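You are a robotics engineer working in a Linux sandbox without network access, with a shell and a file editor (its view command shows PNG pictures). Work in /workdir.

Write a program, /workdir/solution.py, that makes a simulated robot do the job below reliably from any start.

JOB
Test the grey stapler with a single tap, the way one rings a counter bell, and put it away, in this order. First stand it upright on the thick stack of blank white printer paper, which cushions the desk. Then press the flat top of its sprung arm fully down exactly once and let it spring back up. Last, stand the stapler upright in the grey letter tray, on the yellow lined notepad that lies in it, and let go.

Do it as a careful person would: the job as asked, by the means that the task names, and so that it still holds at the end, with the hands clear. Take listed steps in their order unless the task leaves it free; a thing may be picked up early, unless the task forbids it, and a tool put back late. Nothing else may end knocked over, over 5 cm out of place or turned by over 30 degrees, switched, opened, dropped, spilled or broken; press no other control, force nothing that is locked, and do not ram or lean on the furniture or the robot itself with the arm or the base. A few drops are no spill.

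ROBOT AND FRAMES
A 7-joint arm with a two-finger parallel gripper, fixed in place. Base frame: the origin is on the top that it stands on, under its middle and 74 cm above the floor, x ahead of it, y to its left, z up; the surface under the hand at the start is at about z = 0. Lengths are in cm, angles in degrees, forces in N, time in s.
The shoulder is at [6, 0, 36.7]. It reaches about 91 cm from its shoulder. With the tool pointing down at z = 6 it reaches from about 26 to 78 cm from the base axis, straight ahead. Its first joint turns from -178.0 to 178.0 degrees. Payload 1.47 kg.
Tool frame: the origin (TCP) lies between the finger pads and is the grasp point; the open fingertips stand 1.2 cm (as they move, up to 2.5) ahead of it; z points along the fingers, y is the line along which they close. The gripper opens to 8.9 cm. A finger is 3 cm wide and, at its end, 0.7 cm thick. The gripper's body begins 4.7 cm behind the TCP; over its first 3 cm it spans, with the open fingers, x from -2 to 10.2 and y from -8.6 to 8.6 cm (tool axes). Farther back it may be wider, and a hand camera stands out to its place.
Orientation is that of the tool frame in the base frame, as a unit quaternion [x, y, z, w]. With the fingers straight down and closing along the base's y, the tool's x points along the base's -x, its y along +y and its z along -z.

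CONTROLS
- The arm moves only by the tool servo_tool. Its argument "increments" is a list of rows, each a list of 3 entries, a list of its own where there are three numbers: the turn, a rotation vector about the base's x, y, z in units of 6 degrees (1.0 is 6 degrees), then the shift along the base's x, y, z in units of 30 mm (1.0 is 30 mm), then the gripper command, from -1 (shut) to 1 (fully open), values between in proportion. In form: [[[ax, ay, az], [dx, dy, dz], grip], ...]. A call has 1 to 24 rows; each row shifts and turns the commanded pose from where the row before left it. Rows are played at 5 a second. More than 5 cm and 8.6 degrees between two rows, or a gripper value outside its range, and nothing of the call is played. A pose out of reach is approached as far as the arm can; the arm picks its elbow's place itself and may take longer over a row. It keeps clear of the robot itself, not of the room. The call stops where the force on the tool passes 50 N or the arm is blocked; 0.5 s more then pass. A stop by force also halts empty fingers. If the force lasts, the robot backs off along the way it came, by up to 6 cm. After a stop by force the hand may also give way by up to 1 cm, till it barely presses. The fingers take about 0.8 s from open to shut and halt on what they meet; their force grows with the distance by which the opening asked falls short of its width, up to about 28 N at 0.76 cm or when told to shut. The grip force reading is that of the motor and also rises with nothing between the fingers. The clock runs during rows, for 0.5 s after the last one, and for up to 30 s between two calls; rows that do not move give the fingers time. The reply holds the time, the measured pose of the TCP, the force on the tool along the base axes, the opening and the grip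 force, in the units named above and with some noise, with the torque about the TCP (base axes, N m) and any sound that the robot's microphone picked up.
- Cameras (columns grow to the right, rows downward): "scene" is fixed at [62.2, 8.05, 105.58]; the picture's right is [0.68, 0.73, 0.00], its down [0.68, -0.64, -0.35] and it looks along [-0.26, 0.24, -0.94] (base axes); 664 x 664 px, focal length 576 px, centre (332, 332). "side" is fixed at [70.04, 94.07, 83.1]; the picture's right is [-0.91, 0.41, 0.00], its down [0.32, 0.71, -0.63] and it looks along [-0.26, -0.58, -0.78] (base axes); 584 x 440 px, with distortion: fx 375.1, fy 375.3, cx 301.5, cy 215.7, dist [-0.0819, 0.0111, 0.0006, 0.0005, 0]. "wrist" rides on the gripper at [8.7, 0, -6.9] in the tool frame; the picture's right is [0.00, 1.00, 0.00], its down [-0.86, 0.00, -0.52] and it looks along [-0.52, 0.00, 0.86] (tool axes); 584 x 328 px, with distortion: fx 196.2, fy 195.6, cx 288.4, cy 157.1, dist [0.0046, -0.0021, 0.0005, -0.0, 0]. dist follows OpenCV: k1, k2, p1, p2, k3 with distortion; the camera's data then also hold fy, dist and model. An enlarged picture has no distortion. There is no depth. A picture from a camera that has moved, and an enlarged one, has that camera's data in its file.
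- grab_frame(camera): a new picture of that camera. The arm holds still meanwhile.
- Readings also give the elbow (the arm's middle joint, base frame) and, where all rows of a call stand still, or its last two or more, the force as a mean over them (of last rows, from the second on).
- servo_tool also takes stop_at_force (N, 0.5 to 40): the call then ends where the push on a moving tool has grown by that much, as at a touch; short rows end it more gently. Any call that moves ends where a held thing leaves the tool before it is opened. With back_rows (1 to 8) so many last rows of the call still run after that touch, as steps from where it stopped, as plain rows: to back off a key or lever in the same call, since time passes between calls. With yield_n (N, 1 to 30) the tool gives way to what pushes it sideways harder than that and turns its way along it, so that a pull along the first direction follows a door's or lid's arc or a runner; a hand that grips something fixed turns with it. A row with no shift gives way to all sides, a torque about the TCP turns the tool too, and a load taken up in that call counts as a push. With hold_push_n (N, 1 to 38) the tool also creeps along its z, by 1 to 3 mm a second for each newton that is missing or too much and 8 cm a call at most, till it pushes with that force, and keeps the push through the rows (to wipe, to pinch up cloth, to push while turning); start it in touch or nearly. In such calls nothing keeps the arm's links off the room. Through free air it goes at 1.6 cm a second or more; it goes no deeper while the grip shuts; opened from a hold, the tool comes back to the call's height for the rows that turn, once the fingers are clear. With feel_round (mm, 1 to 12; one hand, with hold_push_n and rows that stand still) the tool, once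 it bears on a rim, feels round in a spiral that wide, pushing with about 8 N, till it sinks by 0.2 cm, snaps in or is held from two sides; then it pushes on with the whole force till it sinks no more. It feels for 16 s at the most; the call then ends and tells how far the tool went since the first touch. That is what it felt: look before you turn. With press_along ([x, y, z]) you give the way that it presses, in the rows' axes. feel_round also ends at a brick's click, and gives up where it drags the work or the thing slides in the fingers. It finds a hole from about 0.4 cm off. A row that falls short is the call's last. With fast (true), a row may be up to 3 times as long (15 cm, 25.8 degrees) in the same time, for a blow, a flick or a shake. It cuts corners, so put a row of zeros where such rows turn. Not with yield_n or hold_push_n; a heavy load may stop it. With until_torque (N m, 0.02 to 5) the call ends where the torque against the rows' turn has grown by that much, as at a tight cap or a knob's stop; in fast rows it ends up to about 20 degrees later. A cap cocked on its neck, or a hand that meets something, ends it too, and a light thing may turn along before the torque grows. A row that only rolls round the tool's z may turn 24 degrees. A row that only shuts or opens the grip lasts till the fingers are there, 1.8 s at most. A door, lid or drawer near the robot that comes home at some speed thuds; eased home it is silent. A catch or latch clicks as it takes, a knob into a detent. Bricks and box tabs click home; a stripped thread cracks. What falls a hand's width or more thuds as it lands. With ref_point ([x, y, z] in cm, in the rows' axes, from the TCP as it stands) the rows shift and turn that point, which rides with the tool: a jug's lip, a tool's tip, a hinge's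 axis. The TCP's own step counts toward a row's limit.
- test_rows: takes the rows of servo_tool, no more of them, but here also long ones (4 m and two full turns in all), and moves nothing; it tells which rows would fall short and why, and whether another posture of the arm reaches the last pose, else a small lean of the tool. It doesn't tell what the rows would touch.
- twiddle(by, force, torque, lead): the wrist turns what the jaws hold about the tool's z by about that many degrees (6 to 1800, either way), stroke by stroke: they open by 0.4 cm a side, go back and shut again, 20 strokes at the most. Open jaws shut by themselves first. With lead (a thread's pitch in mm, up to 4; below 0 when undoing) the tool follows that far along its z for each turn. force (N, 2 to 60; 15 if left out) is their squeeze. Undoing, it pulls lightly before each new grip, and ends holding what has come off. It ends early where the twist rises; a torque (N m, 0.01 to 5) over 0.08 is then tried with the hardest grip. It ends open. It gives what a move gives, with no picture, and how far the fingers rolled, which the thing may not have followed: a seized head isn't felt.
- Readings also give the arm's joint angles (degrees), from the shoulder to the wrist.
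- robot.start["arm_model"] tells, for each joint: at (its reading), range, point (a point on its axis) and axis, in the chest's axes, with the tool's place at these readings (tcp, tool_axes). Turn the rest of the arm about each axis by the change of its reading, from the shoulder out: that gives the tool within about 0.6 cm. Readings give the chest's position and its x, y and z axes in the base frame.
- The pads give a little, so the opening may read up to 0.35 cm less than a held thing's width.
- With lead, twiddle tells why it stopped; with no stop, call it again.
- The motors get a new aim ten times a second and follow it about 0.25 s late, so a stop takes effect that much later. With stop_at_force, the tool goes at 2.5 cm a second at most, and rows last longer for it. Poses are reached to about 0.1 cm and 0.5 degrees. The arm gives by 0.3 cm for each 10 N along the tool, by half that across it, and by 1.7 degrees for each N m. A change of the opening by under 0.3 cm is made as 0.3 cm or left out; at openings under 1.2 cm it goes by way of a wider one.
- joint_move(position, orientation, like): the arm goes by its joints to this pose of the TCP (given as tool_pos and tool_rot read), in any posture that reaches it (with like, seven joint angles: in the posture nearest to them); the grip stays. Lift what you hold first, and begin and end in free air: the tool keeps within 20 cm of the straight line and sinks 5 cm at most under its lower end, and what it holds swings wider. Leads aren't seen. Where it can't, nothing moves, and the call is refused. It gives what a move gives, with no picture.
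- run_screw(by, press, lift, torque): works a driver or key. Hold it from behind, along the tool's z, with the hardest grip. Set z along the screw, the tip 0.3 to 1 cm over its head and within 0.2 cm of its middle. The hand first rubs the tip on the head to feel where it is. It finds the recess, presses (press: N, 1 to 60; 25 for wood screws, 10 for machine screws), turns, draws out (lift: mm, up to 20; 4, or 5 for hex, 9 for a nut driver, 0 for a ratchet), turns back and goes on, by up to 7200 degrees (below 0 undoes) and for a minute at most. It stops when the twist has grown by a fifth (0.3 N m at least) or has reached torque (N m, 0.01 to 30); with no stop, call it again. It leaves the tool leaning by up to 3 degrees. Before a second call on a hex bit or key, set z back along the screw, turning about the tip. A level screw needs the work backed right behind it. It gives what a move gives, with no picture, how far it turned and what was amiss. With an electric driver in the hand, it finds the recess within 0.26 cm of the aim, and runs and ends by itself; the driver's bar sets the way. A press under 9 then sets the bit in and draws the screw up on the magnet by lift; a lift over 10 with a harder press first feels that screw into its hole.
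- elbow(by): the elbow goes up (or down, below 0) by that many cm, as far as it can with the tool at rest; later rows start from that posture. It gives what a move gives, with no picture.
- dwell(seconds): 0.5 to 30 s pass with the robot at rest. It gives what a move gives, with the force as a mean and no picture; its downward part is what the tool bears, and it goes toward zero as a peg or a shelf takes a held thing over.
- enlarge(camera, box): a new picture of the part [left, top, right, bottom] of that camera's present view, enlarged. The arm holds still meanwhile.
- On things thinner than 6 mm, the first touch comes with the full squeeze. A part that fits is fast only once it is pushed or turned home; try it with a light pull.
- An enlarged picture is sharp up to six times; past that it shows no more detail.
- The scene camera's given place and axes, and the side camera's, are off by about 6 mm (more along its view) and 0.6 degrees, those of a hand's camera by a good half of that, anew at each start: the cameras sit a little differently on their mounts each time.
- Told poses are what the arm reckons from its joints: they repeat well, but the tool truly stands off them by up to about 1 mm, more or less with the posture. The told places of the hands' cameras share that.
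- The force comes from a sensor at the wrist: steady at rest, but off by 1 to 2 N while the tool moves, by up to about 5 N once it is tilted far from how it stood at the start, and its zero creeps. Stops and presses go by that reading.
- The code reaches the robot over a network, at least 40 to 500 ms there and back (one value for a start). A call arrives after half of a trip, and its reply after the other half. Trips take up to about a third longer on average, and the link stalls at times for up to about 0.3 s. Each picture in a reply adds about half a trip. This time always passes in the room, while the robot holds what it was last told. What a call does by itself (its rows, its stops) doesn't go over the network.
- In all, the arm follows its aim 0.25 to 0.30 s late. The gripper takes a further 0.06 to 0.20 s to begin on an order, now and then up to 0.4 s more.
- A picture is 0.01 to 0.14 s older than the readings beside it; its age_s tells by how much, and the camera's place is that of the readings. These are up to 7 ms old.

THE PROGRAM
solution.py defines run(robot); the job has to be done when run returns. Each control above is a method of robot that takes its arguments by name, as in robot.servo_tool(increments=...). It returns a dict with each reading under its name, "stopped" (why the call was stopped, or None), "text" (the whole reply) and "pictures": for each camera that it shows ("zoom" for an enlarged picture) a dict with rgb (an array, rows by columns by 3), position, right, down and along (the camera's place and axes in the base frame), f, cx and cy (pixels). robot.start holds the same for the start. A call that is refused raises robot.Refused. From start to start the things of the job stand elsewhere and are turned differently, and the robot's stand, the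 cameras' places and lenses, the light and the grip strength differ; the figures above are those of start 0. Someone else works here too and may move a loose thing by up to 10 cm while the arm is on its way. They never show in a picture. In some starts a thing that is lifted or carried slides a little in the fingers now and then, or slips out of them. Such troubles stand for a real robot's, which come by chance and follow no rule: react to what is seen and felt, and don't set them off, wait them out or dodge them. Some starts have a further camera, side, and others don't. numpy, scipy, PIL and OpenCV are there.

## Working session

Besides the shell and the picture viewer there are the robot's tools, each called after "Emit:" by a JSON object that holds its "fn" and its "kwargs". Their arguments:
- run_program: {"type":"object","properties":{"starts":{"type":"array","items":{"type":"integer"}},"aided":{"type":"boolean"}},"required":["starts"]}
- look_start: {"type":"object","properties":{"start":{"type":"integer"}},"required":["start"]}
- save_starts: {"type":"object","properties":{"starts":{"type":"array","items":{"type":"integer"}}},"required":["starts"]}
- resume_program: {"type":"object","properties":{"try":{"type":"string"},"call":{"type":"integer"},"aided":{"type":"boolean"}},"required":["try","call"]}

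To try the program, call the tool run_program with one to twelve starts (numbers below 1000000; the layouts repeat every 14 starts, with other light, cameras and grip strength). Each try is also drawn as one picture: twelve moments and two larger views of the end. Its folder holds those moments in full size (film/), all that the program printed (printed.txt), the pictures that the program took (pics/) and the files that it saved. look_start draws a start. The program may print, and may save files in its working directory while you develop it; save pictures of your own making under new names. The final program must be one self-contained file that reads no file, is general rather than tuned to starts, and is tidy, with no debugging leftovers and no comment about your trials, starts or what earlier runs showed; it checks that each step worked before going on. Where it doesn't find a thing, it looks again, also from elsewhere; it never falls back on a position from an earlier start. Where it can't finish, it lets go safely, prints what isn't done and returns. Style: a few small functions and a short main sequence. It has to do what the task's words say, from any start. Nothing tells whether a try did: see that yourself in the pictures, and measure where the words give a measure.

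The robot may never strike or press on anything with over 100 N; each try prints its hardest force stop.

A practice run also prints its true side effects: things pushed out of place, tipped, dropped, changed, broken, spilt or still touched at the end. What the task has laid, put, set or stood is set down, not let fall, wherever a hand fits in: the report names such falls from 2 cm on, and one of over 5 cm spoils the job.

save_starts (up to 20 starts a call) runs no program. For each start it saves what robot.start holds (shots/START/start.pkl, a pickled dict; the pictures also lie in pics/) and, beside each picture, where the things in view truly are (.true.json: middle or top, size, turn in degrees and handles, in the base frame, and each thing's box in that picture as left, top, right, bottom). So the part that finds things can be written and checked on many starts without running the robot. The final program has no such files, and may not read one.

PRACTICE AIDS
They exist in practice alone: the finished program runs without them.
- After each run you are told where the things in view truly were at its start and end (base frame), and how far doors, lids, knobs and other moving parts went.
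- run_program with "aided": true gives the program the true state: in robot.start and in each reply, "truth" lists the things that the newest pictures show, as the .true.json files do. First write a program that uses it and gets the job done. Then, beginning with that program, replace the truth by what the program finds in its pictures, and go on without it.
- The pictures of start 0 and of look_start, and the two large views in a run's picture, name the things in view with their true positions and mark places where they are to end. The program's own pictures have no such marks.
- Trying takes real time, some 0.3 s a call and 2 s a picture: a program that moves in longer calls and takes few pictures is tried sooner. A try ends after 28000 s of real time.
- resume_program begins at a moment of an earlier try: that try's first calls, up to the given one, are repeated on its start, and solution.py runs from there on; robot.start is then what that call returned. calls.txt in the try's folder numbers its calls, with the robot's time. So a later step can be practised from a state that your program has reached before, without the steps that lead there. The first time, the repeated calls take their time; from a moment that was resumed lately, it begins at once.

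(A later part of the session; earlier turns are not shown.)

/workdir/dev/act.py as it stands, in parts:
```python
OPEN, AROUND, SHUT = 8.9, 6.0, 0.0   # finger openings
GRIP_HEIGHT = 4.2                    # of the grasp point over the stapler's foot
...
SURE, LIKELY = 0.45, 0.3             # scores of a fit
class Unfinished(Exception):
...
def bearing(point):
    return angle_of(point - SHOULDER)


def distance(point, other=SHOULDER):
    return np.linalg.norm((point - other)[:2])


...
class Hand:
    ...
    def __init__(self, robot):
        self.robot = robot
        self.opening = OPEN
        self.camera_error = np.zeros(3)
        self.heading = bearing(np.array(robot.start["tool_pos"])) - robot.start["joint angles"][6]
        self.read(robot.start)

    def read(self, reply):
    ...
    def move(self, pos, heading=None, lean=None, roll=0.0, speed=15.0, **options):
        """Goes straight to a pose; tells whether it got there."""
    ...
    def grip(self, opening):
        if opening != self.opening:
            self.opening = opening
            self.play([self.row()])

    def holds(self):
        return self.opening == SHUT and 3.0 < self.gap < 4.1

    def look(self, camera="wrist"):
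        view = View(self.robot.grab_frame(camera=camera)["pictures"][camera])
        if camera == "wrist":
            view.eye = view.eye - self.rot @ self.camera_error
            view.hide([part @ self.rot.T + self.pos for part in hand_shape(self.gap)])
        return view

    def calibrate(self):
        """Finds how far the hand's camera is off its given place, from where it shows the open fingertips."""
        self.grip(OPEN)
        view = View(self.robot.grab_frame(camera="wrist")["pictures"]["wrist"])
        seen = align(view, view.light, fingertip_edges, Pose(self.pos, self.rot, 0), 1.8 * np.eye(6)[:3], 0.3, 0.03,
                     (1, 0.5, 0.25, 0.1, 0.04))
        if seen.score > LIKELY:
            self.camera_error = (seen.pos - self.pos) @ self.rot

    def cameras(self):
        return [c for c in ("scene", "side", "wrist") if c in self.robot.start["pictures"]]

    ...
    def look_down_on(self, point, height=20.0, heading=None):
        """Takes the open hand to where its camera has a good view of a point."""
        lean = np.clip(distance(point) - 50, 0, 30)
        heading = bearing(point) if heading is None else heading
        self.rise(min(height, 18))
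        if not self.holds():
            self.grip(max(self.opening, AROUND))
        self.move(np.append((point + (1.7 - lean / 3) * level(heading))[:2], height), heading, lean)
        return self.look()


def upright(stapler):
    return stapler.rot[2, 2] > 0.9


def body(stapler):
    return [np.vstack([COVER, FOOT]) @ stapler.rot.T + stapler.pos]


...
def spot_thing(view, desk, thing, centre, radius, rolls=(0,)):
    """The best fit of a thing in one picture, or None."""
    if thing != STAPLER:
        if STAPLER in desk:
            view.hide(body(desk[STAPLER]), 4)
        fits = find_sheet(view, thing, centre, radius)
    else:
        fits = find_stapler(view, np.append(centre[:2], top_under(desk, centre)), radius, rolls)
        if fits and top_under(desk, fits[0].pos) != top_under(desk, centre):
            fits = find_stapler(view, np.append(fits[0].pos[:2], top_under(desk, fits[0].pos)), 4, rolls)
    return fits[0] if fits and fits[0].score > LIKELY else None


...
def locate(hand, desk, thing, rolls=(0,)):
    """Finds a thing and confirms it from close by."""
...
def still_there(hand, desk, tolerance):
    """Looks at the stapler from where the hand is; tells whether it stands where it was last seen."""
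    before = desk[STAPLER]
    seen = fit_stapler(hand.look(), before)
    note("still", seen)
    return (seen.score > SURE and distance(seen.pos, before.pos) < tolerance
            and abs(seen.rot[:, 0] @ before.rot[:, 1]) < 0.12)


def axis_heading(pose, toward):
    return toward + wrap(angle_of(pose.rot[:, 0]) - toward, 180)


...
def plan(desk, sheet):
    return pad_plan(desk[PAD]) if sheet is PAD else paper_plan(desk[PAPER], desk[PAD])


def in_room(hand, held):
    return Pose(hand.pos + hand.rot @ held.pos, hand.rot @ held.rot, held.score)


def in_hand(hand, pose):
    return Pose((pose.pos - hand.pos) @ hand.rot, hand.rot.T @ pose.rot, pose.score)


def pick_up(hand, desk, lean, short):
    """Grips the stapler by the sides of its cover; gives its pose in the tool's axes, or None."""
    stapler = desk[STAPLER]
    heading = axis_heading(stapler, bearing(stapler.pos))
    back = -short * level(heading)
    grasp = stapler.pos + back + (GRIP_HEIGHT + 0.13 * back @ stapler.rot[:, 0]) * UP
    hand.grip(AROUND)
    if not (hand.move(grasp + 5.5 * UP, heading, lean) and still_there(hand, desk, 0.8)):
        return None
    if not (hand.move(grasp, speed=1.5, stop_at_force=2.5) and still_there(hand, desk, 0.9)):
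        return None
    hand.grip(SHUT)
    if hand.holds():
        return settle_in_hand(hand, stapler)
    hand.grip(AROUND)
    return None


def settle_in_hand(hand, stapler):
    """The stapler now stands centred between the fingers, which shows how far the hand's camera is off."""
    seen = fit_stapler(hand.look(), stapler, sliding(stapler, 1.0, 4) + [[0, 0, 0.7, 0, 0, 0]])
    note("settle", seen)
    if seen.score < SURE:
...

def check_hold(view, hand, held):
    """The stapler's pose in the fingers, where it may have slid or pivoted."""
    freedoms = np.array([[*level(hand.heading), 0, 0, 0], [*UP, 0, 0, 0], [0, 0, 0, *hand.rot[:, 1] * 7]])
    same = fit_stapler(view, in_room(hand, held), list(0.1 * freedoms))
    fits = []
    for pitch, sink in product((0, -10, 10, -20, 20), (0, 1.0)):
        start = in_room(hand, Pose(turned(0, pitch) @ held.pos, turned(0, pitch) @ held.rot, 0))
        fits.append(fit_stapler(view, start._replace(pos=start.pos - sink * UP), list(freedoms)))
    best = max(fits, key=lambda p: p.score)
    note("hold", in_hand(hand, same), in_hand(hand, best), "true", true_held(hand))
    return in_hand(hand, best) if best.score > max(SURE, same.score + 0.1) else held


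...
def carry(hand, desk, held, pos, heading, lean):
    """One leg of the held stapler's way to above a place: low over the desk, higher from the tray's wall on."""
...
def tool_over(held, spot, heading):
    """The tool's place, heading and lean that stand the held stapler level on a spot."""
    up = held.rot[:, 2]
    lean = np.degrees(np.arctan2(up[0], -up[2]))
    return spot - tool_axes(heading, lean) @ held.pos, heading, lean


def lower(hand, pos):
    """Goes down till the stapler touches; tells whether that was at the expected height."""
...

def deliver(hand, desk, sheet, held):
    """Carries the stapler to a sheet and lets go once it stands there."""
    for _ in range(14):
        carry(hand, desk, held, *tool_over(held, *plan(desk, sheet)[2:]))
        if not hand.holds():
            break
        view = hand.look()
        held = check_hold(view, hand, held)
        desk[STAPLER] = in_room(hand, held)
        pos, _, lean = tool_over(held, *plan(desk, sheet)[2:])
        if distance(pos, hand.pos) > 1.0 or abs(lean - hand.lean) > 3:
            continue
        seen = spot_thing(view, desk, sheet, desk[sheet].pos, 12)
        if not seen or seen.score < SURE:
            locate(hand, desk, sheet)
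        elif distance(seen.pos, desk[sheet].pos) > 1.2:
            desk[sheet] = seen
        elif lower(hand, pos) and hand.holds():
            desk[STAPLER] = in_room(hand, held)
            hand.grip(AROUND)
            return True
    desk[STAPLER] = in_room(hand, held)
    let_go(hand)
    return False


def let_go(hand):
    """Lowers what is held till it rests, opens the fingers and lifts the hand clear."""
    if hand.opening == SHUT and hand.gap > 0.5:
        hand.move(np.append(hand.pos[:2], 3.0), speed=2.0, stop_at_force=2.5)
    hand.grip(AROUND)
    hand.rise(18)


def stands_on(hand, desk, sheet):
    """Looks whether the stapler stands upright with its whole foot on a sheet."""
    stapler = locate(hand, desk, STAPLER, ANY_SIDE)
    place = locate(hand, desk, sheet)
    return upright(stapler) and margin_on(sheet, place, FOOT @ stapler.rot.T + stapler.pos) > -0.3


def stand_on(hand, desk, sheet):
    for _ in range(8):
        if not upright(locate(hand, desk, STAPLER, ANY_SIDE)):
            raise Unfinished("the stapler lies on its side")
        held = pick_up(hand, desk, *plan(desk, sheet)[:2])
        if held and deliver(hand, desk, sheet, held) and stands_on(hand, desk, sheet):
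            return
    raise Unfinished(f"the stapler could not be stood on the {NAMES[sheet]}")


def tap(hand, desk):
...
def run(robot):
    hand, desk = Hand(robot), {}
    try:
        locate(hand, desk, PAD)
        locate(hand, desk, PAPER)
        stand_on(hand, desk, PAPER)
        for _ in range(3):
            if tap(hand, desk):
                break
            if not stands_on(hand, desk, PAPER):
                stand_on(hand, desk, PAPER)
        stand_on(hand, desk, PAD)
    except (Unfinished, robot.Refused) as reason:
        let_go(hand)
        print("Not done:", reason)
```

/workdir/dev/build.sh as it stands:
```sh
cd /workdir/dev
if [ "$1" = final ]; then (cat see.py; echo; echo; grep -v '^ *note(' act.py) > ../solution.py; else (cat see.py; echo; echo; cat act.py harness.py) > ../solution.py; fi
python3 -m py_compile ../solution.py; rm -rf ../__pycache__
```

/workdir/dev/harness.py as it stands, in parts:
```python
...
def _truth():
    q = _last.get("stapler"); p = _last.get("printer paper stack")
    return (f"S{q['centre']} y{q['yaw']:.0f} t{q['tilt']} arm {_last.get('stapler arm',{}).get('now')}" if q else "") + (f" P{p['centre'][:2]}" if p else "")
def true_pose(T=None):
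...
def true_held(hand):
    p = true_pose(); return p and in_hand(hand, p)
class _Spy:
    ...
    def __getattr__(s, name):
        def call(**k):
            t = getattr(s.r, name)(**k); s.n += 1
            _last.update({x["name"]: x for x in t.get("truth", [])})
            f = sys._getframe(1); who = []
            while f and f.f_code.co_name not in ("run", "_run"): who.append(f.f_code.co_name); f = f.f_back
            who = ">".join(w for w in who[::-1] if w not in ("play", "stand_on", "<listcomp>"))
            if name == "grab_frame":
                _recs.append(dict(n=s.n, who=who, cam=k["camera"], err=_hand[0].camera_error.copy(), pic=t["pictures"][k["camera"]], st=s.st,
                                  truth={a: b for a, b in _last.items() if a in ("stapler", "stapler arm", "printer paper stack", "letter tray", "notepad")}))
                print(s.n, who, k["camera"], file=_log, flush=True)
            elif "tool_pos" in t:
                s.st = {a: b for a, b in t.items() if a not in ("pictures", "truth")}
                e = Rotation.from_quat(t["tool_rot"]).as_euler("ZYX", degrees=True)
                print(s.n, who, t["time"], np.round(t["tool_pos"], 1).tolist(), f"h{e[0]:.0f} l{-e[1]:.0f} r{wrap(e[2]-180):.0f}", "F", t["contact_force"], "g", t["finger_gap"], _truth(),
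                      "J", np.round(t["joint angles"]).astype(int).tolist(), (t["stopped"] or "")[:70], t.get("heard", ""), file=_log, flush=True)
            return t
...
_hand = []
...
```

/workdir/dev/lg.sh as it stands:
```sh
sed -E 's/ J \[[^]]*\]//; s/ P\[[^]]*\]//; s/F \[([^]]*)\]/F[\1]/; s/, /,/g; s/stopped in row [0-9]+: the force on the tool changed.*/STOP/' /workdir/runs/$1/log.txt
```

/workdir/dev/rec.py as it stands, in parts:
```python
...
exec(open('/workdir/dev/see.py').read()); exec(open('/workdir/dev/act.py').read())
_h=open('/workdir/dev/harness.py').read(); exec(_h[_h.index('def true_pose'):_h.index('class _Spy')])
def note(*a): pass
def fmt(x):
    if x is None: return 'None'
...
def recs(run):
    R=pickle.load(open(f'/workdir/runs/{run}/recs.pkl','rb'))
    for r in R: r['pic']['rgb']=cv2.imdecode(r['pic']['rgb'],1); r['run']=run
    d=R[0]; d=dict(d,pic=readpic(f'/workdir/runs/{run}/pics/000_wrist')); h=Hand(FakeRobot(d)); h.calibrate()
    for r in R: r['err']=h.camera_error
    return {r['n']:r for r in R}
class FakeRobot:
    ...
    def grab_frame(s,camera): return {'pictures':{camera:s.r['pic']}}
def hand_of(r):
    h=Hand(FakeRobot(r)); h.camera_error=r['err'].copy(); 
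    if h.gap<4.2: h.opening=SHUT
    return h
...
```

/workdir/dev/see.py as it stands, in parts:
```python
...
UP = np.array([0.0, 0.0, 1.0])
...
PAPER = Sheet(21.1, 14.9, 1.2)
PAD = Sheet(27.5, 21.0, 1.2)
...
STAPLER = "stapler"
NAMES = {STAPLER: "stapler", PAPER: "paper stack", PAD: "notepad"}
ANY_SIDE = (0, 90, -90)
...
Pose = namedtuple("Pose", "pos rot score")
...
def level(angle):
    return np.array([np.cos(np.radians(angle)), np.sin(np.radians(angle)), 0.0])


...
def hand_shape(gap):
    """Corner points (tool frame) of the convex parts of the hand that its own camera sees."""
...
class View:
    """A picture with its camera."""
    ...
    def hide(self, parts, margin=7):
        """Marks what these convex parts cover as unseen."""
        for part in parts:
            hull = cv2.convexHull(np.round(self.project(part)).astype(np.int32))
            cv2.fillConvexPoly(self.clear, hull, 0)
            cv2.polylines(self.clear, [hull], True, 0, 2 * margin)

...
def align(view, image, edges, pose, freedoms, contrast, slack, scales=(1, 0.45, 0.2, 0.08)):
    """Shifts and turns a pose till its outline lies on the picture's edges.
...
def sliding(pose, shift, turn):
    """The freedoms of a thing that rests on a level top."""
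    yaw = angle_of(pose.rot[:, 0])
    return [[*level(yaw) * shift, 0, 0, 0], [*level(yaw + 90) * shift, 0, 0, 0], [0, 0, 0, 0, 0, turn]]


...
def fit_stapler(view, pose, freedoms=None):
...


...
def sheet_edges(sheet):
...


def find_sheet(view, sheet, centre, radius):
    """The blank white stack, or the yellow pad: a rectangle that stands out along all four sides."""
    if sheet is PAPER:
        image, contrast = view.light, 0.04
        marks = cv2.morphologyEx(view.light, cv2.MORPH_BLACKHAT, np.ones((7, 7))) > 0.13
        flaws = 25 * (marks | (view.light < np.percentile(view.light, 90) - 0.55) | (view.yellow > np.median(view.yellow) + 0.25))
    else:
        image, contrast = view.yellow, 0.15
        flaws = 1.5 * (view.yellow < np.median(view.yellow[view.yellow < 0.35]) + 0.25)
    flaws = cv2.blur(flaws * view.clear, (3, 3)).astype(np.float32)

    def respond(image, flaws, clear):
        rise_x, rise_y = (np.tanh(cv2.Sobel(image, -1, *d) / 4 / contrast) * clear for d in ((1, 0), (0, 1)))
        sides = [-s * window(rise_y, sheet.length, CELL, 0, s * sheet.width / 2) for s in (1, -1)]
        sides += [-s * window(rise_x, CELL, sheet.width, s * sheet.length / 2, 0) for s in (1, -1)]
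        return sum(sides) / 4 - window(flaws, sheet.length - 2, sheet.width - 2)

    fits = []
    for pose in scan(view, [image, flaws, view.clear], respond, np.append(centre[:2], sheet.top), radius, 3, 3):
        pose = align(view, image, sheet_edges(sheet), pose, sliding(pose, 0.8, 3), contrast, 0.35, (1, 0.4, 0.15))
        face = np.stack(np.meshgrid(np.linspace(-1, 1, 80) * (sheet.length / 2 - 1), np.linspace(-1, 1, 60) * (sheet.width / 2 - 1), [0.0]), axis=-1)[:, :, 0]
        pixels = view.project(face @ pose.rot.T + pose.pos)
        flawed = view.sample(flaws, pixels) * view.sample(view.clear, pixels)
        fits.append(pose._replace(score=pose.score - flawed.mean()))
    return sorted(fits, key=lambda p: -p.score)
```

View /tmp/m.png

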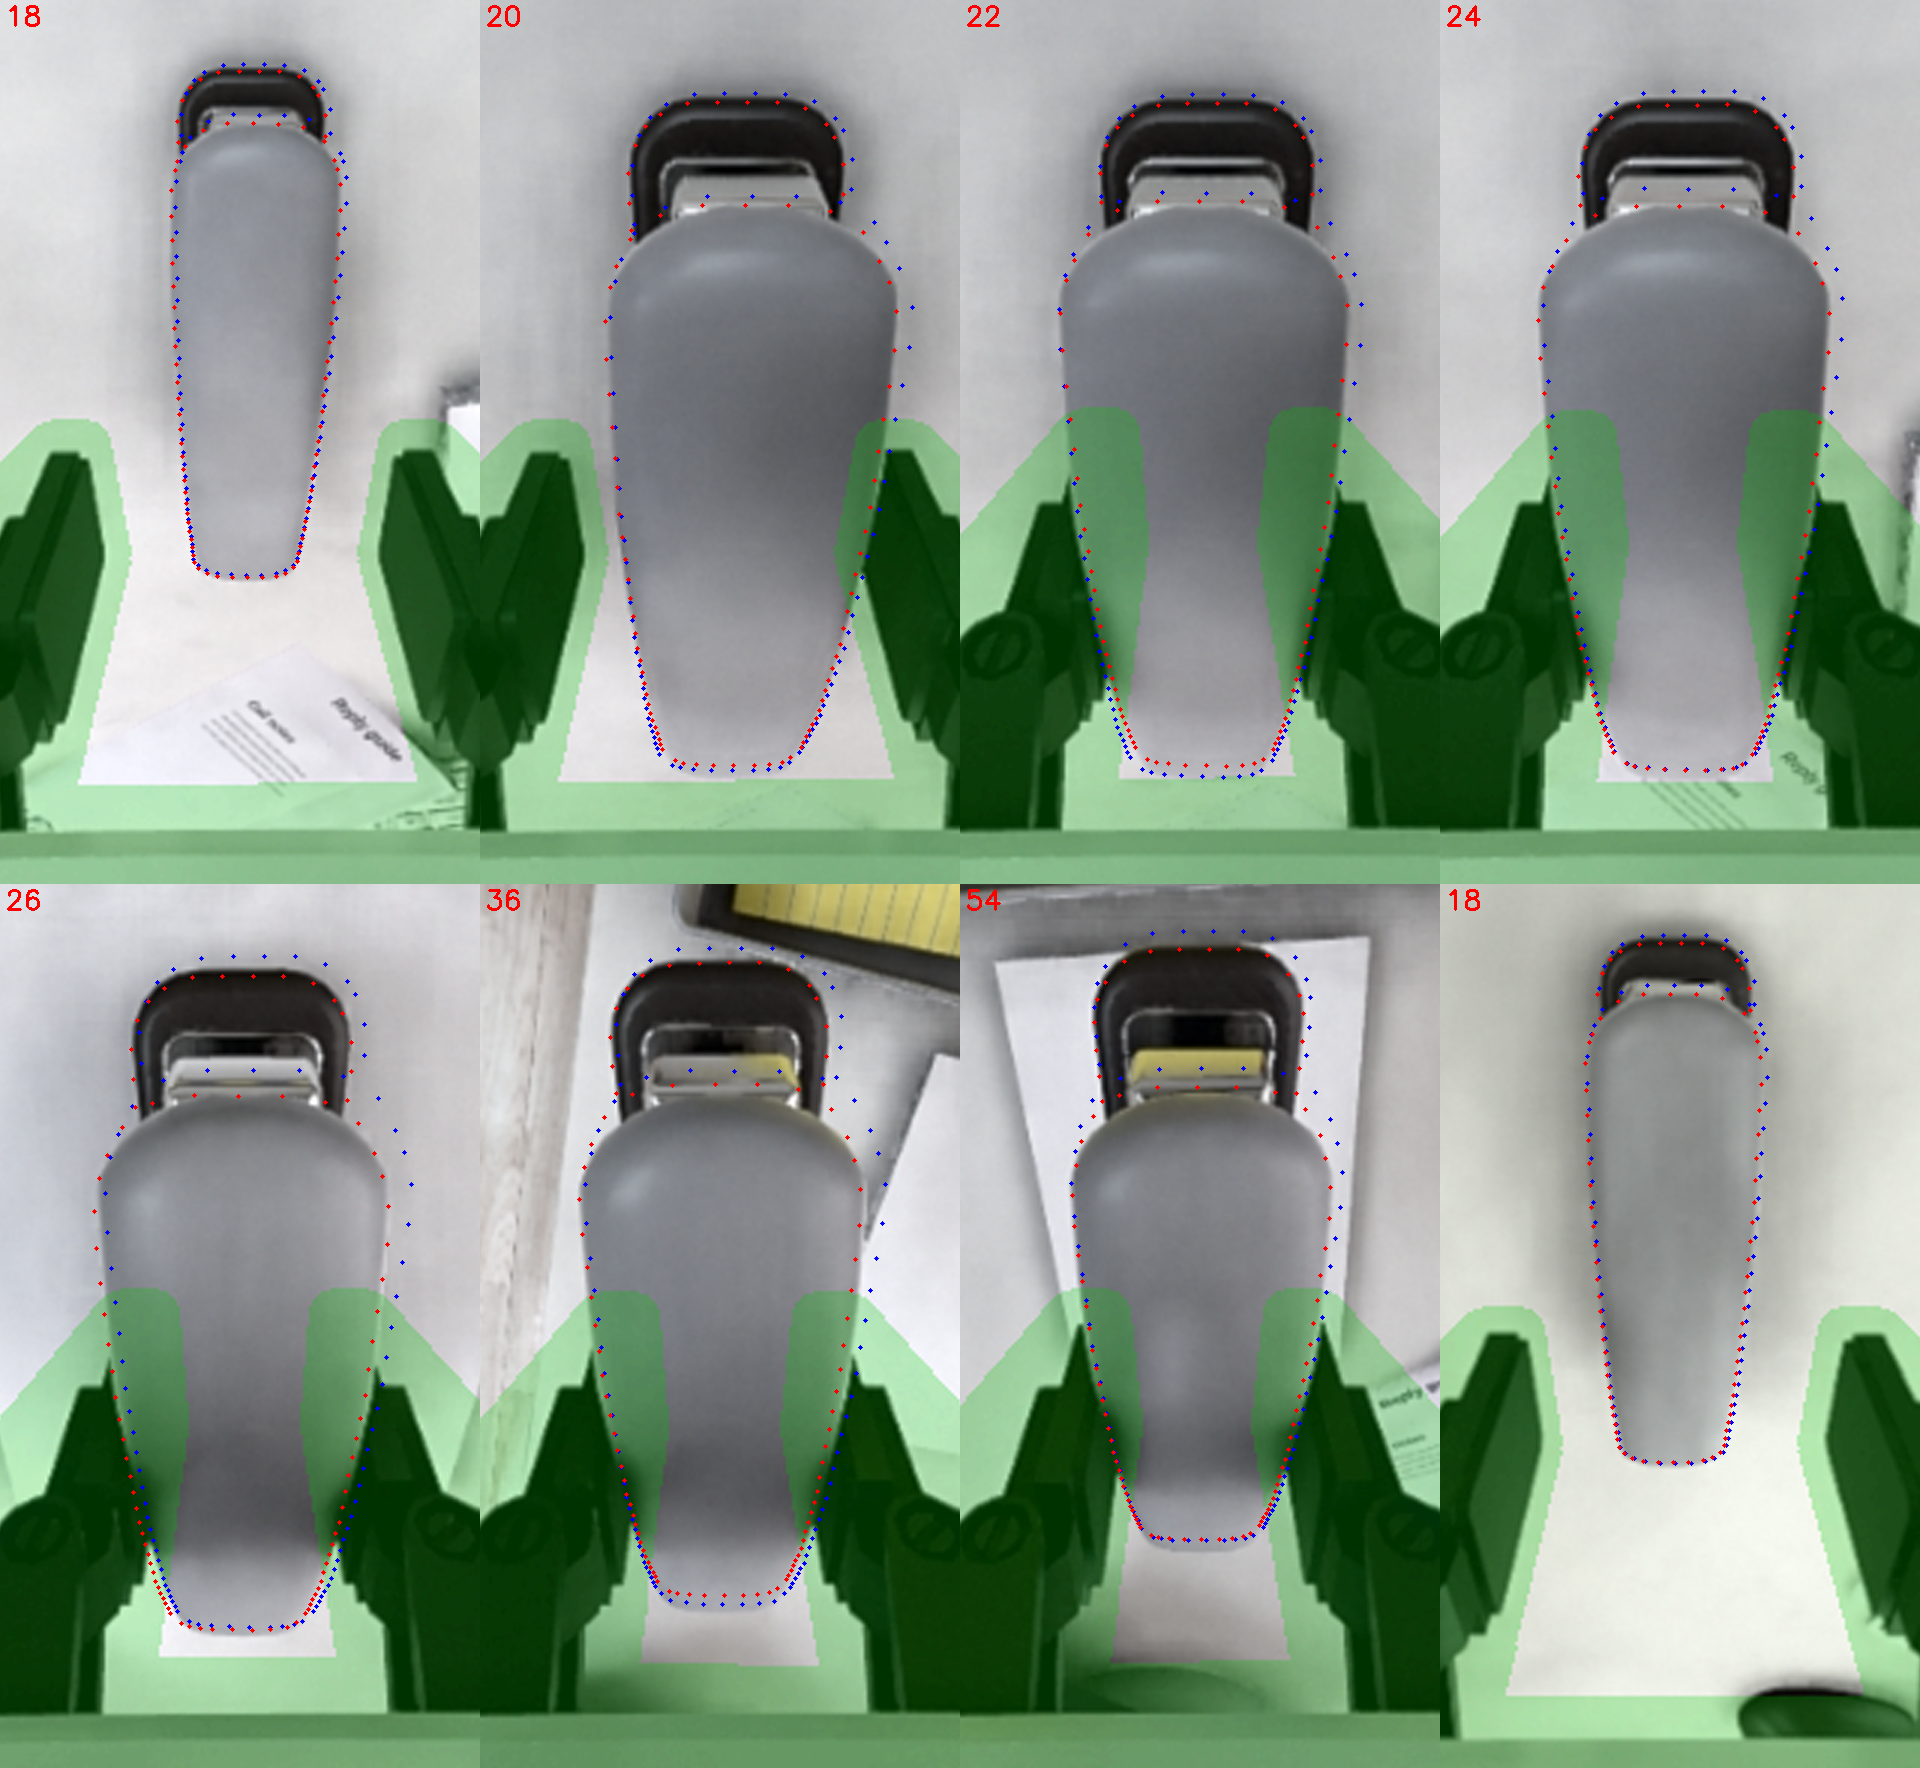

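```bash
cd /workdir/dev; python3 - <<'E'
from rec import *
np.set_printoptions(precision=3,suppress=True,linewidth=150)
for run in ('009_start1','009_start4'):
    R=recs(run); o=[]
    for n,r in R.items():
        if r['cam']!='wrist': continue
        h=hand_of(r); p=r['pic']
        o.append([n,*((p['position']-h.pos)@h.rot),*(p['along']@h.rot),*(p['right']@h.rot)])
    o=np.array(o); print(o[:8]); print(o.mean(0),o.std(0))
print(R[1]['st'].keys(), R[3]['pic'].keys())
E
cat ../runs/009_start1/pics/003_wrist.json
```

```text
[[ 3.     8.696 -0.043 -7.067 -0.516 -0.     0.856 -0.002  1.    -0.001]
 [ 5.     8.543 -0.036 -7.062 -0.518 -0.002  0.855 -0.003  1.     0.001]
 [ 8.     8.553  0.006 -7.113 -0.517 -0.002  0.856 -0.002  1.     0.001]
 [10.     8.583  0.029 -7.057 -0.517 -0.002  0.856 -0.002  1.     0.002]
 [13.     8.63  -0.01  -7.046 -0.517 -0.002  0.856 -0.001  1.     0.001]
 [15.     8.645 -0.019 -7.062 -0.518 -0.002  0.855 -0.001  1.     0.002]
 [18.     8.624 -0.075 -7.03  -0.516 -0.001  0.857 -0.003  1.    -0.001]
 [20.     8.661 -0.06  -7.077 -0.515  0.     0.857 -0.002  1.    -0.002]]
[35.621  8.609 -0.028 -7.071 -0.517 -0.001  0.856 -0.001  1.     0.001] [19.105  0.037  0.042  0.027  0.001  0.001  0.001  0.001  0.     0.001]
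[[ 3.     8.592 -0.006 -7.084 -0.517 -0.001  0.856 -0.002  1.    -0.001]
 [ 5.     8.746  0.067 -7.025 -0.516 -0.001  0.857 -0.002  1.    -0.   ]
 [ 8.     8.758  0.088 -7.03  -0.516 -0.001  0.857 -0.001  1.     0.   ]
 [10.     8.791  0.028 -7.077 -0.517 -0.001  0.856 -0.     1.     0.001]
 [13.     8.804  0.062 -7.023 -0.518 -0.001  0.855 -0.001  1.     0.   ]
 [15.     8.759  0.054 -7.038 -0.517 -0.001  0.856 -0.001  1.     0.   ]
 [18.     8.66   0.058 -7.082 -0.516 -0.001  0.857 -0.003  1.     0.   ]
 [21.     8.724  0.06  -7.015 -0.518 -0.001  0.855 -0.001  1.     0.001]]
[29.091  8.704  0.059 -7.059 -0.517 -0.001  0.856 -0.001  1.     0.001] [15.808  0.055  0.023  0.022  0.001  0.001  0.     0.001  0.     0.001]
dict_keys(['stopped', 'text', 'time', 'tool_pos', 'tool_rot', 'contact_force', 'ft_torque', 'finger_gap', 'finger_force', 'joint angles', 'elbow', 'chest position', 'chest axes', 'arm_model']) dict_keys(['position', 'right', 'down', 'along', 'f', 'cx', 'cy', 'fy', 'dist', 'model', 'age_s', 'rgb'])
{"position": [24.39, 26.53, 35.78], "right": [-0.0004, 1.0, 0.0008], "down": [0.8552, -0.0, 0.5182], "along": [0.5182, 0.0009, -0.8553], "f": 196.2, "cx": 288.4, "cy": 157.1, "fy": 195.6, "dist": [0.0046, -0.0021, 0.0005, -0.0, 0], "model": "radial", "age_s": 0.034}
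```

```bash
cd /workdir/dev; python3 - <<'E'
s=open('see.py').read()
a=s.index('def find_sheet')
s=s[:a]+'''def fit_sheet(view, sheet, pose):
    image, contrast = (view.light, 0.04) if sheet is PAPER else (view.yellow, 0.15)
    return align(view, image, sheet_edges(sheet), pose, sliding(pose, 0.9, 3), contrast, 0.35, (1, 0.4, 0.15))


'''+s[a:]
s=s.replace('''        pose = align(view, image, sheet_edges(sheet), pose, sliding(pose, 0.8, 3), contrast, 0.35, (1, 0.4, 0.15))
''','''        pose = fit_sheet(view, sheet, pose)
''')
open('see.py','w').write(s)

s=open('act.py').read()
s=s.replace("        self.camera_error = np.zeros(3)\n","        self.mount = None\n")
a=s.index('    def look(self'); b=s.index('    def cameras(self')
s=s[:a]+'''    def look(self, camera="wrist"):
        view = View(self.robot.grab_frame(camera=camera)["pictures"][camera])
        if camera == "wrist" and self.mount:
            view.eye, view.axes = self.pos + self.rot @ self.mount[0], self.mount[1] @ self.rot.T
            view.hide([part @ self.rot.T + self.pos for part in hand_shape(self.gap)])
        return view

    def calibrate(self):
        """Finds where the camera truly sits on the hand, from where it shows the open fingertips."""
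        self.grip(OPEN)
        view, tool = self.look(), Pose(self.pos, self.rot, 0)
        seen = align(view, view.light, fingertip_edges, tool, 1.8 * np.eye(6)[:3], 0.3, 0.03, (1, 0.5, 0.25, 0.1, 0.04))
        self.mount = (view.eye - (seen if seen.score > LIKELY else tool).pos) @ self.rot, view.axes @ self.rot

'''+s[b:]
s=s.replace("        if not self.holds():\n            self.grip(max(self.opening, AROUND))\n","        self.grip(max(self.opening, AROUND))\n")
s=s.replace("view.hide(body(desk[STAPLER]), 4)","view.hide(body(desk[STAPLER]), 9)")
s=s.replace("return (seen.score > SURE and distance(seen.pos, before.pos) < tolerance","return (seen.score > LIKELY and distance(seen.pos, before.pos) < tolerance")
a=s.index('def pick_up'); b=s.index('def check_hold')
s=s[:a]+'''def pick_up(hand, desk, lean, short):
    """Grips the stapler by the sides of its cover; gives its pose in the tool's axes."""
    for _ in range(6):
        stapler = locate(hand, desk, STAPLER, ANY_SIDE)
        if not upright(stapler):
            raise Unfinished("the stapler lies on its side")
        heading = axis_heading(stapler, bearing(stapler.pos))
        back = -short * level(heading)
        grasp = stapler.pos + back + (GRIP_HEIGHT + 0.13 * back @ stapler.rot[:, 0]) * UP
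        hand.grip(AROUND)
        if (hand.move(grasp + 5.5 * UP, heading, lean) and still_there(hand, desk, 0.8)
                and hand.move(grasp, speed=1.5, stop_at_force=2.5) and still_there(hand, desk, 0.9)):
            hand.grip(SHUT)
            if hand.holds():
                seen = fit_stapler(hand.look(), stapler, sliding(stapler, 1.0, 5))
                note("settle", seen, in_hand(hand, seen), "true", true_held(hand))
                return in_hand(hand, seen if seen.score > LIKELY else stapler)
            hand.grip(AROUND)
    raise Unfinished("the stapler could not be gripped")


'''+s[b:]
a=s.index('def deliver'); b=s.index('def let_go')
s=s[:a]+'''def sheet_moved(view, desk, sheet):
    """Looks past the held stapler; takes the sheet's new place if it is clearly elsewhere."""
    seen = spot_thing(view, desk, sheet, desk[sheet].pos, 12)
    same = fit_sheet(view, sheet, desk[sheet])
    note("sheet", same)
    if seen and seen.score > max(SURE, same.score + 0.1):
        desk[sheet] = seen
    return desk[sheet] is seen


def deliver(hand, desk, sheet, held):
    """Carries the stapler to a sheet and lets go; tells whether it was set down there."""
    for _ in range(12):
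        carry(hand, desk, held, *tool_over(held, *plan(desk, sheet)[2:]))
        if not hand.holds():
            break
        view = hand.look()
        held = check_hold(view, hand, held)
        desk[STAPLER] = in_room(hand, held)
        pos, _, lean = tool_over(held, *plan(desk, sheet)[2:])
        if distance(pos, hand.pos) > 1.0 or abs(lean - hand.lean) > 3 or sheet_moved(view, desk, sheet):
            continue
        if lower(hand, pos) and hand.holds():
            hand.grip(AROUND)
            return True
    desk[STAPLER] = in_room(hand, held)
    let_go(hand)
    return False


'''+s[b:]
a=s.index('def stand_on'); b=s.index('def tap')
s=s[:a]+'''def stand_on(hand, desk, sheet):
    locate(hand, desk, sheet)
    for _ in range(5):
        set_down = deliver(hand, desk, sheet, pick_up(hand, desk, *plan(desk, sheet)[:2]))
        if stands_on(hand, desk, sheet) and set_down:
            return
    raise Unfinished(f"the stapler could not be stood on the {NAMES[sheet]}")


'''+s[b:]
s=s.replace('''        locate(hand, desk, PAD)
        locate(hand, desk, PAPER)
''','''        hand.calibrate()
        locate(hand, desk, PAD)
''')
s=s.replace("view.hide(body","view.hide(body")
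s=s.replace("return in_hand(hand, best) if best.score > max(SURE, same.score + 0.1) else held","return in_hand(hand, best) if best.score > max(SURE, same.score + 0.08) else held")
open('act.py','w').write(s)

s=open('harness.py').read()
s=s.replace('''err=_hand[0].camera_error.copy(),''','''mount=_hand[0].mount,''')
s=s.replace('''print(s.n, who, k["camera"], file=_log''','''print(s.n, who, k["camera"], "tool_pos" in t and s.n == 1 and t["tool_pos"] or "", file=_log''')
s=s.replace('''(f" P{p['centre'][:2]}" if p else "")''','''(f" P{p['centre'][:2]}" if p else "") + (f" N{_last['notepad']['centre'][:2]}" if "notepad" in _last else "")''')
open('harness.py','w').write(s)
s=open('rec.py').read()
s=s.replace("for r in R: r['err']=h.camera_error","for r in R: r['mount']=r.get('mount') or h.mount")
s=s.replace("h.camera_error=r['err'].copy(); ","h.mount=r['mount']")
s=s.replace("def note(*a): pass","def note(*a): pass\ntrue_held=lambda h:None")
open('rec.py','w').write(s)
E
sed -i 's|s/ P\\\[\[^\]\]\*\\\]//;|s/ [PN]\\[[^]]*\\]//g;|' lg.sh; cat lg.sh; sh build.sh
```

```text
sed -E 's/ J \[[^]]*\]//; s/ [PN]\[[^]]*\]//g; s/F \[([^]]*)\]/F[\1]/; s/, /,/g; s/stopped in row [0-9]+: the force on the tool changed.*/STOP/' /workdir/runs/$1/log.txt
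```

Emit:
{"fn": "run_program", "kwargs": {"starts": [1,3,4], "aided": true}}

```text
start 1: the program ran to its end; ended at 83 s after 64 calls; force stops 0; side effects: none; picture: runs/010_start1/film.png
truly, at the start (base frame, cm): stapler middle [24.5, 29.6, 1.6], turned -54.0 degrees; printer paper stack middle [43.8, 33.9, 0.6], turned -45.0 degrees; stapler arm middle [24.6, 29.5, 4.1], turned to -0.0 degrees (shut 0.0, open 9.0); letter tray top [60.1, 53.0, 0.4], turned -135.0 degrees; function key middle [49.0, 13.2, 0.6], slid to -0.0 (shut 0.0, open 0.1); control key middle [50.3, 14.8, 0.6], slid to -0.0 (shut 0.0, open 0.1); booklet middle [40.7, 6.3, 0.7], its own corners [[31.4, -2.3, 0.3], [32.2, -2.5, 0.5], [36.9, 17.9, 0.1], [36.2, 18.1, 0.0]], 52% lying open; left shift key middle [51.2, 12.9, 0.7], slid to -0.0 (shut 0.0, open 0.1); letter z key middle [49.2, 10.5, 0.7], slid to -0.0 (shut 0.0, open 0.1); note sheet middle [40.4, 4.7, 0.9], its own corners [[31.5, -1.7, 0.3], [44.5, -5.4, 1.2], [49.2, 11.1, 1.2], [36.3, 14.8, 0.1]], 100% lying open; letter x key middle [48.0, 9.0, 0.7], slid to -0.0 (shut 0.0, open 0.1); letter a key middle [51.3, 10.0, 0.8], slid to -0.0 (shut 0.0, open 0.1); caps lock key middle [53.0, 12.0, 0.8], slid to -0.0 (shut 0.0, open 0.1); letter s key middle [50.1, 8.5, 0.8], slid to -0.0 (shut 0.0, open 0.1); letter d key middle [48.9, 7.1, 0.8], slid to -0.0 (shut 0.0, open 0.1); letter f key middle [47.6, 5.6, 0.8], slid to -0.0 (shut 0.0, open 0.1)
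truly, at the end (base frame, cm): stapler middle [58.9, 54.2, 2.8], turned -131.0 degrees; printer paper stack middle [43.8, 33.9, 0.6], turned -45.0 degrees; stapler arm middle [58.9, 54.1, 5.3], turned to -0.0 degrees (shut 0.0, open 9.0); letter tray top [60.1, 53.0, 0.4], turned -135.0 degrees; letter tray middle [60.1, 53.0, 3.3], turned -135.0 degrees; notepad middle [59.4, 53.8, 0.8], turned -132.0 degrees; calculator middle [85.9, 54.8, 1.0], turned -127.0 degrees; control key middle [50.3, 14.8, 0.6], slid to -0.0 (shut 0.0, open 0.1); sticky notes middle [88.4, 41.0, 0.5], turned -140.0 degrees; function key middle [49.0, 13.2, 0.6], slid to -0.0 (shut 0.0, open 0.1); left shift key middle [51.2, 12.9, 0.7], slid to -0.0 (shut 0.0, open 0.1); caps lock key middle [53.0, 12.0, 0.8], slid to -0.0 (shut 0.0, open 0.1); tab key middle [54.6, 11.0, 0.9], slid to -0.0 (shut 0.0, open 0.1); grave key middle [56.3, 10.1, 1.0], slid to -0.0 (shut 0.0, open 0.1); letter z key middle [49.2, 10.5, 0.7], slid to -0.0 (shut 0.0, open 0.1); letter a key middle [51.3, 10.0, 0.8], slid to -0.0 (shut 0.0, open 0.1)
truly, parts that move: stapler arm turns from 0 (shut) to 9 (open) degrees: -0 at the start, -0 to -0 on the way, -0 at the end; function key slides from 0 (shut) to 1 (open) mm: -0 at the start, -0 to -0 on the way, -0 at the end; control key slides from 0 (shut) to 1 (open) mm: -0 at the start, -0 to -0 on the way, -0 at the end; left shift key slides from 0 (shut) to 1 (open) mm: -0 at the start, -0 to -0 on the way, -0 at the end; letter z key slides from 0 (shut) to 1 (open) mm: -0 at the start, -0 to -0 on the way, -0 at the end; letter x key slides from 0 (shut) to 1 (open) mm: -0 at the start, -0 to -0 on the way, -0 at the end; letter a key slides from 0 (shut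) to 1 (open) mm: -0 at the start, -0 to -0 on the way, -0 at the end; caps lock key slides from 0 (shut) to 1 (open) mm: -0 at the start, -0 to -0 on the way, -0 at the end

start 3: the program ran to its end; ended at 157 s after 127 calls; force stops 0; side effects: none; picture: runs/010_start3/film.png
truly, at the start (base frame, cm): stapler middle [29.3, 32.0, 1.6], turned 62.0 degrees; printer paper stack middle [50.1, 37.8, 0.6], turned -130.0 degrees; stapler arm middle [29.4, 32.2, 4.1], turned to -0.0 degrees (shut 0.0, open 9.0); letter tray top [67.2, 53.0, 0.4], turned -135.0 degrees; note sheet middle [47.4, 4.7, 0.9], its own corners [[38.6, -1.7, 0.3], [51.5, -5.4, 1.2], [56.3, 11.1, 1.2], [43.3, 14.8, 0.1]], 100% lying open; booklet middle [47.8, 6.3, 0.7], its own corners [[38.5, -2.3, 0.3], [39.3, -2.5, 0.5], [44.0, 17.9, 0.1], [43.3, 18.1, 0.0]], 52% lying open; letter y key middle [54.0, 1.9, 0.9], slid to -0.0 (shut 0.0, open 0.1); down arrow key middle [42.7, -2.9, 0.6], slid to -0.0 (shut 0.0, open 0.1); quote key middle [46.2, -4.6, 0.8], slid to -0.0 (shut 0.0, open 0.1); up arrow key middle [44.1, -4.1, 0.7], slid to -0.0 (shut 0.0, open 0.1); number nine key middle [52.5, -3.0, 1.0], slid to -0.0 (shut 0.0, open 0.1); number eight key middle [53.7, -1.6, 1.0], slid to -0.0 (shut 0.0, open 0.1); keyboard middle [52.7, 2.3, 0.5], turned -130.0 degrees; left bracket key middle [48.0, -5.4, 0.9], slid to -0.0 (shut 0.0, open 0.1); letter f key middle [54.7, 5.6, 0.8], slid to -0.0 (shut 0.0, open 0.1); letter t key middle [55.3, 3.3, 0.9], slid to -0.0 (shut 0.0, open 0.1)
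truly, at the end (base frame, cm): stapler middle [61.2, 47.9, 5.9], turned 27.0 degrees; printer paper stack middle [50.1, 37.8, 0.6], turned -130.0 degrees; stapler arm middle [62.2, 48.7, 8.1], turned to -0.0 degrees (shut 0.0, open 9.0); letter tray top [67.2, 53.0, 0.4], turned -135.0 degrees; letter tray middle [67.2, 53.0, 3.3], turned -135.0 degrees; notepad middle [66.5, 53.8, 0.8], turned -132.0 degrees; control key middle [57.4, 14.8, 0.6], slid to -0.0 (shut 0.0, open 0.1); calculator middle [93.0, 54.8, 1.0], turned -127.0 degrees; top desk pedestal drawer middle [68.8, 44.4, -23.7], slid to 0.0 (shut 0.0, open 45.5); left shift key middle [58.3, 12.9, 0.7], slid to -0.0 (shut 0.0, open 0.1); caps lock key middle [60.0, 12.0, 0.8], slid to -0.0 (shut 0.0, open 0.1); sticky notes middle [95.5, 41.0, 0.5], turned -140.0 degrees; tab key middle [61.6, 11.0, 0.9], slid to -0.0 (shut 0.0, open 0.1); letter z key middle [56.3, 10.5, 0.7], slid to -0.0 (shut 0.0, open 0.1); grave key middle [63.4, 10.1, 1.0], slid to -0.0 (shut 0.0, open 0.1); letter a key middle [58.4, 10.0, 0.8], slid to -0.0 (shut 0.0, open 0.1)
truly, parts that move: stapler arm turns from 0 (shut) to 9 (open) degrees: -0 at the start, -0 to 0.3 on the way, -0 at the end; letter y key slides from 0 (shut) to 1 (open) mm: -0 at the start, -0 to -0 on the way, -0 at the end; down arrow key slides from 0 (shut) to 1 (open) mm: -0 at the start, -0 to -0 on the way, -0 at the end; quote key slides from 0 (shut) to 1 (open) mm: -0 at the start, -0 to -0 on the way, -0 at the end; up arrow key slides from 0 (shut) to 1 (open) mm: -0 at the start, -0 to -0 on the way, -0 at the end; number nine key slides from 0 (shut) to 1 (open) mm: -0 at the start, -0 to -0 on the way, -0 at the end; number eight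 key slides from 0 (shut) to 1 (open) mm: -0 at the start, -0 to -0 on the way, -0 at the end; left bracket key slides from 0 (shut) to 1 (open) mm: -0 at the start, -0 to -0 on the way, -0 at the end
Not done: the stapler could not be gripped

start 4: the program ran to its end; ended at 93 s after 69 calls; force stops 0; side effects: none; picture: runs/010_start4/film.png
truly, at the start (base frame, cm): stapler middle [32.5, 20.3, 1.6], turned -97.0 degrees; printer paper stack middle [49.3, 40.0, 0.6], turned -133.0 degrees; stapler arm middle [32.4, 20.2, 4.1], turned to -0.0 degrees (shut 0.0, open 9.0); letter tray top [67.2, 53.0, 0.4], turned -135.0 degrees; booklet middle [47.8, 6.3, 0.7], its own corners [[38.5, -2.3, 0.3], [39.3, -2.5, 0.5], [44.0, 17.9, 0.1], [43.3, 18.1, 0.0]], 52% lying open; control key middle [57.4, 14.8, 0.6], slid to -0.0 (shut 0.0, open 0.1); note sheet middle [47.4, 4.7, 0.9], its own corners [[38.6, -1.7, 0.3], [51.5, -5.4, 1.2], [56.3, 11.1, 1.2], [43.3, 14.8, 0.1]], 100% lying open; letter z key middle [56.3, 10.5, 0.7], slid to -0.0 (shut 0.0, open 0.1); left shift key middle [58.3, 12.9, 0.7], slid to -0.0 (shut 0.0, open 0.1); letter s key middle [57.1, 8.5, 0.8], slid to -0.0 (shut 0.0, open 0.1); letter a key middle [58.4, 10.0, 0.8], slid to -0.0 (shut 0.0, open 0.1); letter d key middle [55.9, 7.1, 0.8], slid to -0.0 (shut 0.0, open 0.1); letter f key middle [54.7, 5.6, 0.8], slid to -0.0 (shut 0.0, open 0.1); caps lock key middle [60.0, 12.0, 0.8], slid to -0.0 (shut 0.0, open 0.1); letter w key middle [58.9, 7.7, 0.9], slid to -0.0 (shut 0.0, open 0.1); letter e key middle [57.7, 6.2, 0.9], slid to -0.0 (shut 0.0, open 0.1)
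truly, at the end (base frame, cm): stapler middle [65.5, 53.9, 2.8], turned -133.0 degrees; printer paper stack middle [49.5, 40.2, 0.6], turned -133.0 degrees; stapler arm middle [65.4, 53.8, 5.3], turned to -0.0 degrees (shut 0.0, open 9.0); letter tray top [67.2, 53.1, 0.4], turned -135.0 degrees; letter tray middle [67.2, 53.1, 3.3], turned -135.0 degrees; notepad middle [66.5, 53.8, 0.8], turned -132.0 degrees; control key middle [57.4, 14.8, 0.6], slid to -0.0 (shut 0.0, open 0.1); calculator middle [93.0, 54.8, 1.0], turned -127.0 degrees; left shift key middle [58.3, 12.9, 0.7], slid to -0.0 (shut 0.0, open 0.1); caps lock key middle [60.0, 12.0, 0.8], slid to -0.0 (shut 0.0, open 0.1); sticky notes middle [95.5, 41.0, 0.5], turned -140.0 degrees; tab key middle [61.6, 11.0, 0.9], slid to -0.0 (shut 0.0, open 0.1); letter z key middle [56.3, 10.5, 0.7], slid to -0.0 (shut 0.0, open 0.1); grave key middle [63.4, 10.1, 1.0], slid to -0.0 (shut 0.0, open 0.1); letter a key middle [58.4, 10.0, 0.8], slid to -0.0 (shut 0.0, open 0.1); letter q key middle [60.1, 9.2, 0.9], slid to -0.0 (shut 0.0, open 0.1)
truly, parts that move: stapler arm turns from 0 (shut) to 9 (open) degrees: -0 at the start, -0 to -0 on the way, -0 at the end; control key slides from 0 (shut) to 1 (open) mm: -0 at the start, -0 to -0 on the way, -0 at the end; letter z key slides from 0 (shut) to 1 (open) mm: -0 at the start, -0 to -0 on the way, -0 at the end; left shift key slides from 0 (shut) to 1 (open) mm: -0 at the start, -0 to -0 on the way, -0 at the end; letter s key slides from 0 (shut) to 1 (open) mm: -0 at the start, -0 to -0 on the way, -0 at the end; letter a key slides from 0 (shut) to 1 (open) mm: -0 at the start, -0 to -0 on the way, -0 at the end; letter d key slides from 0 (shut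) to 1 (open) mm: -0 at the start, -0 to -0 on the way, -0 at the end; letter f key slides from 0 (shut) to 1 (open) mm: -0 at the start, -0 to -0 on the way, -0 at the end
```

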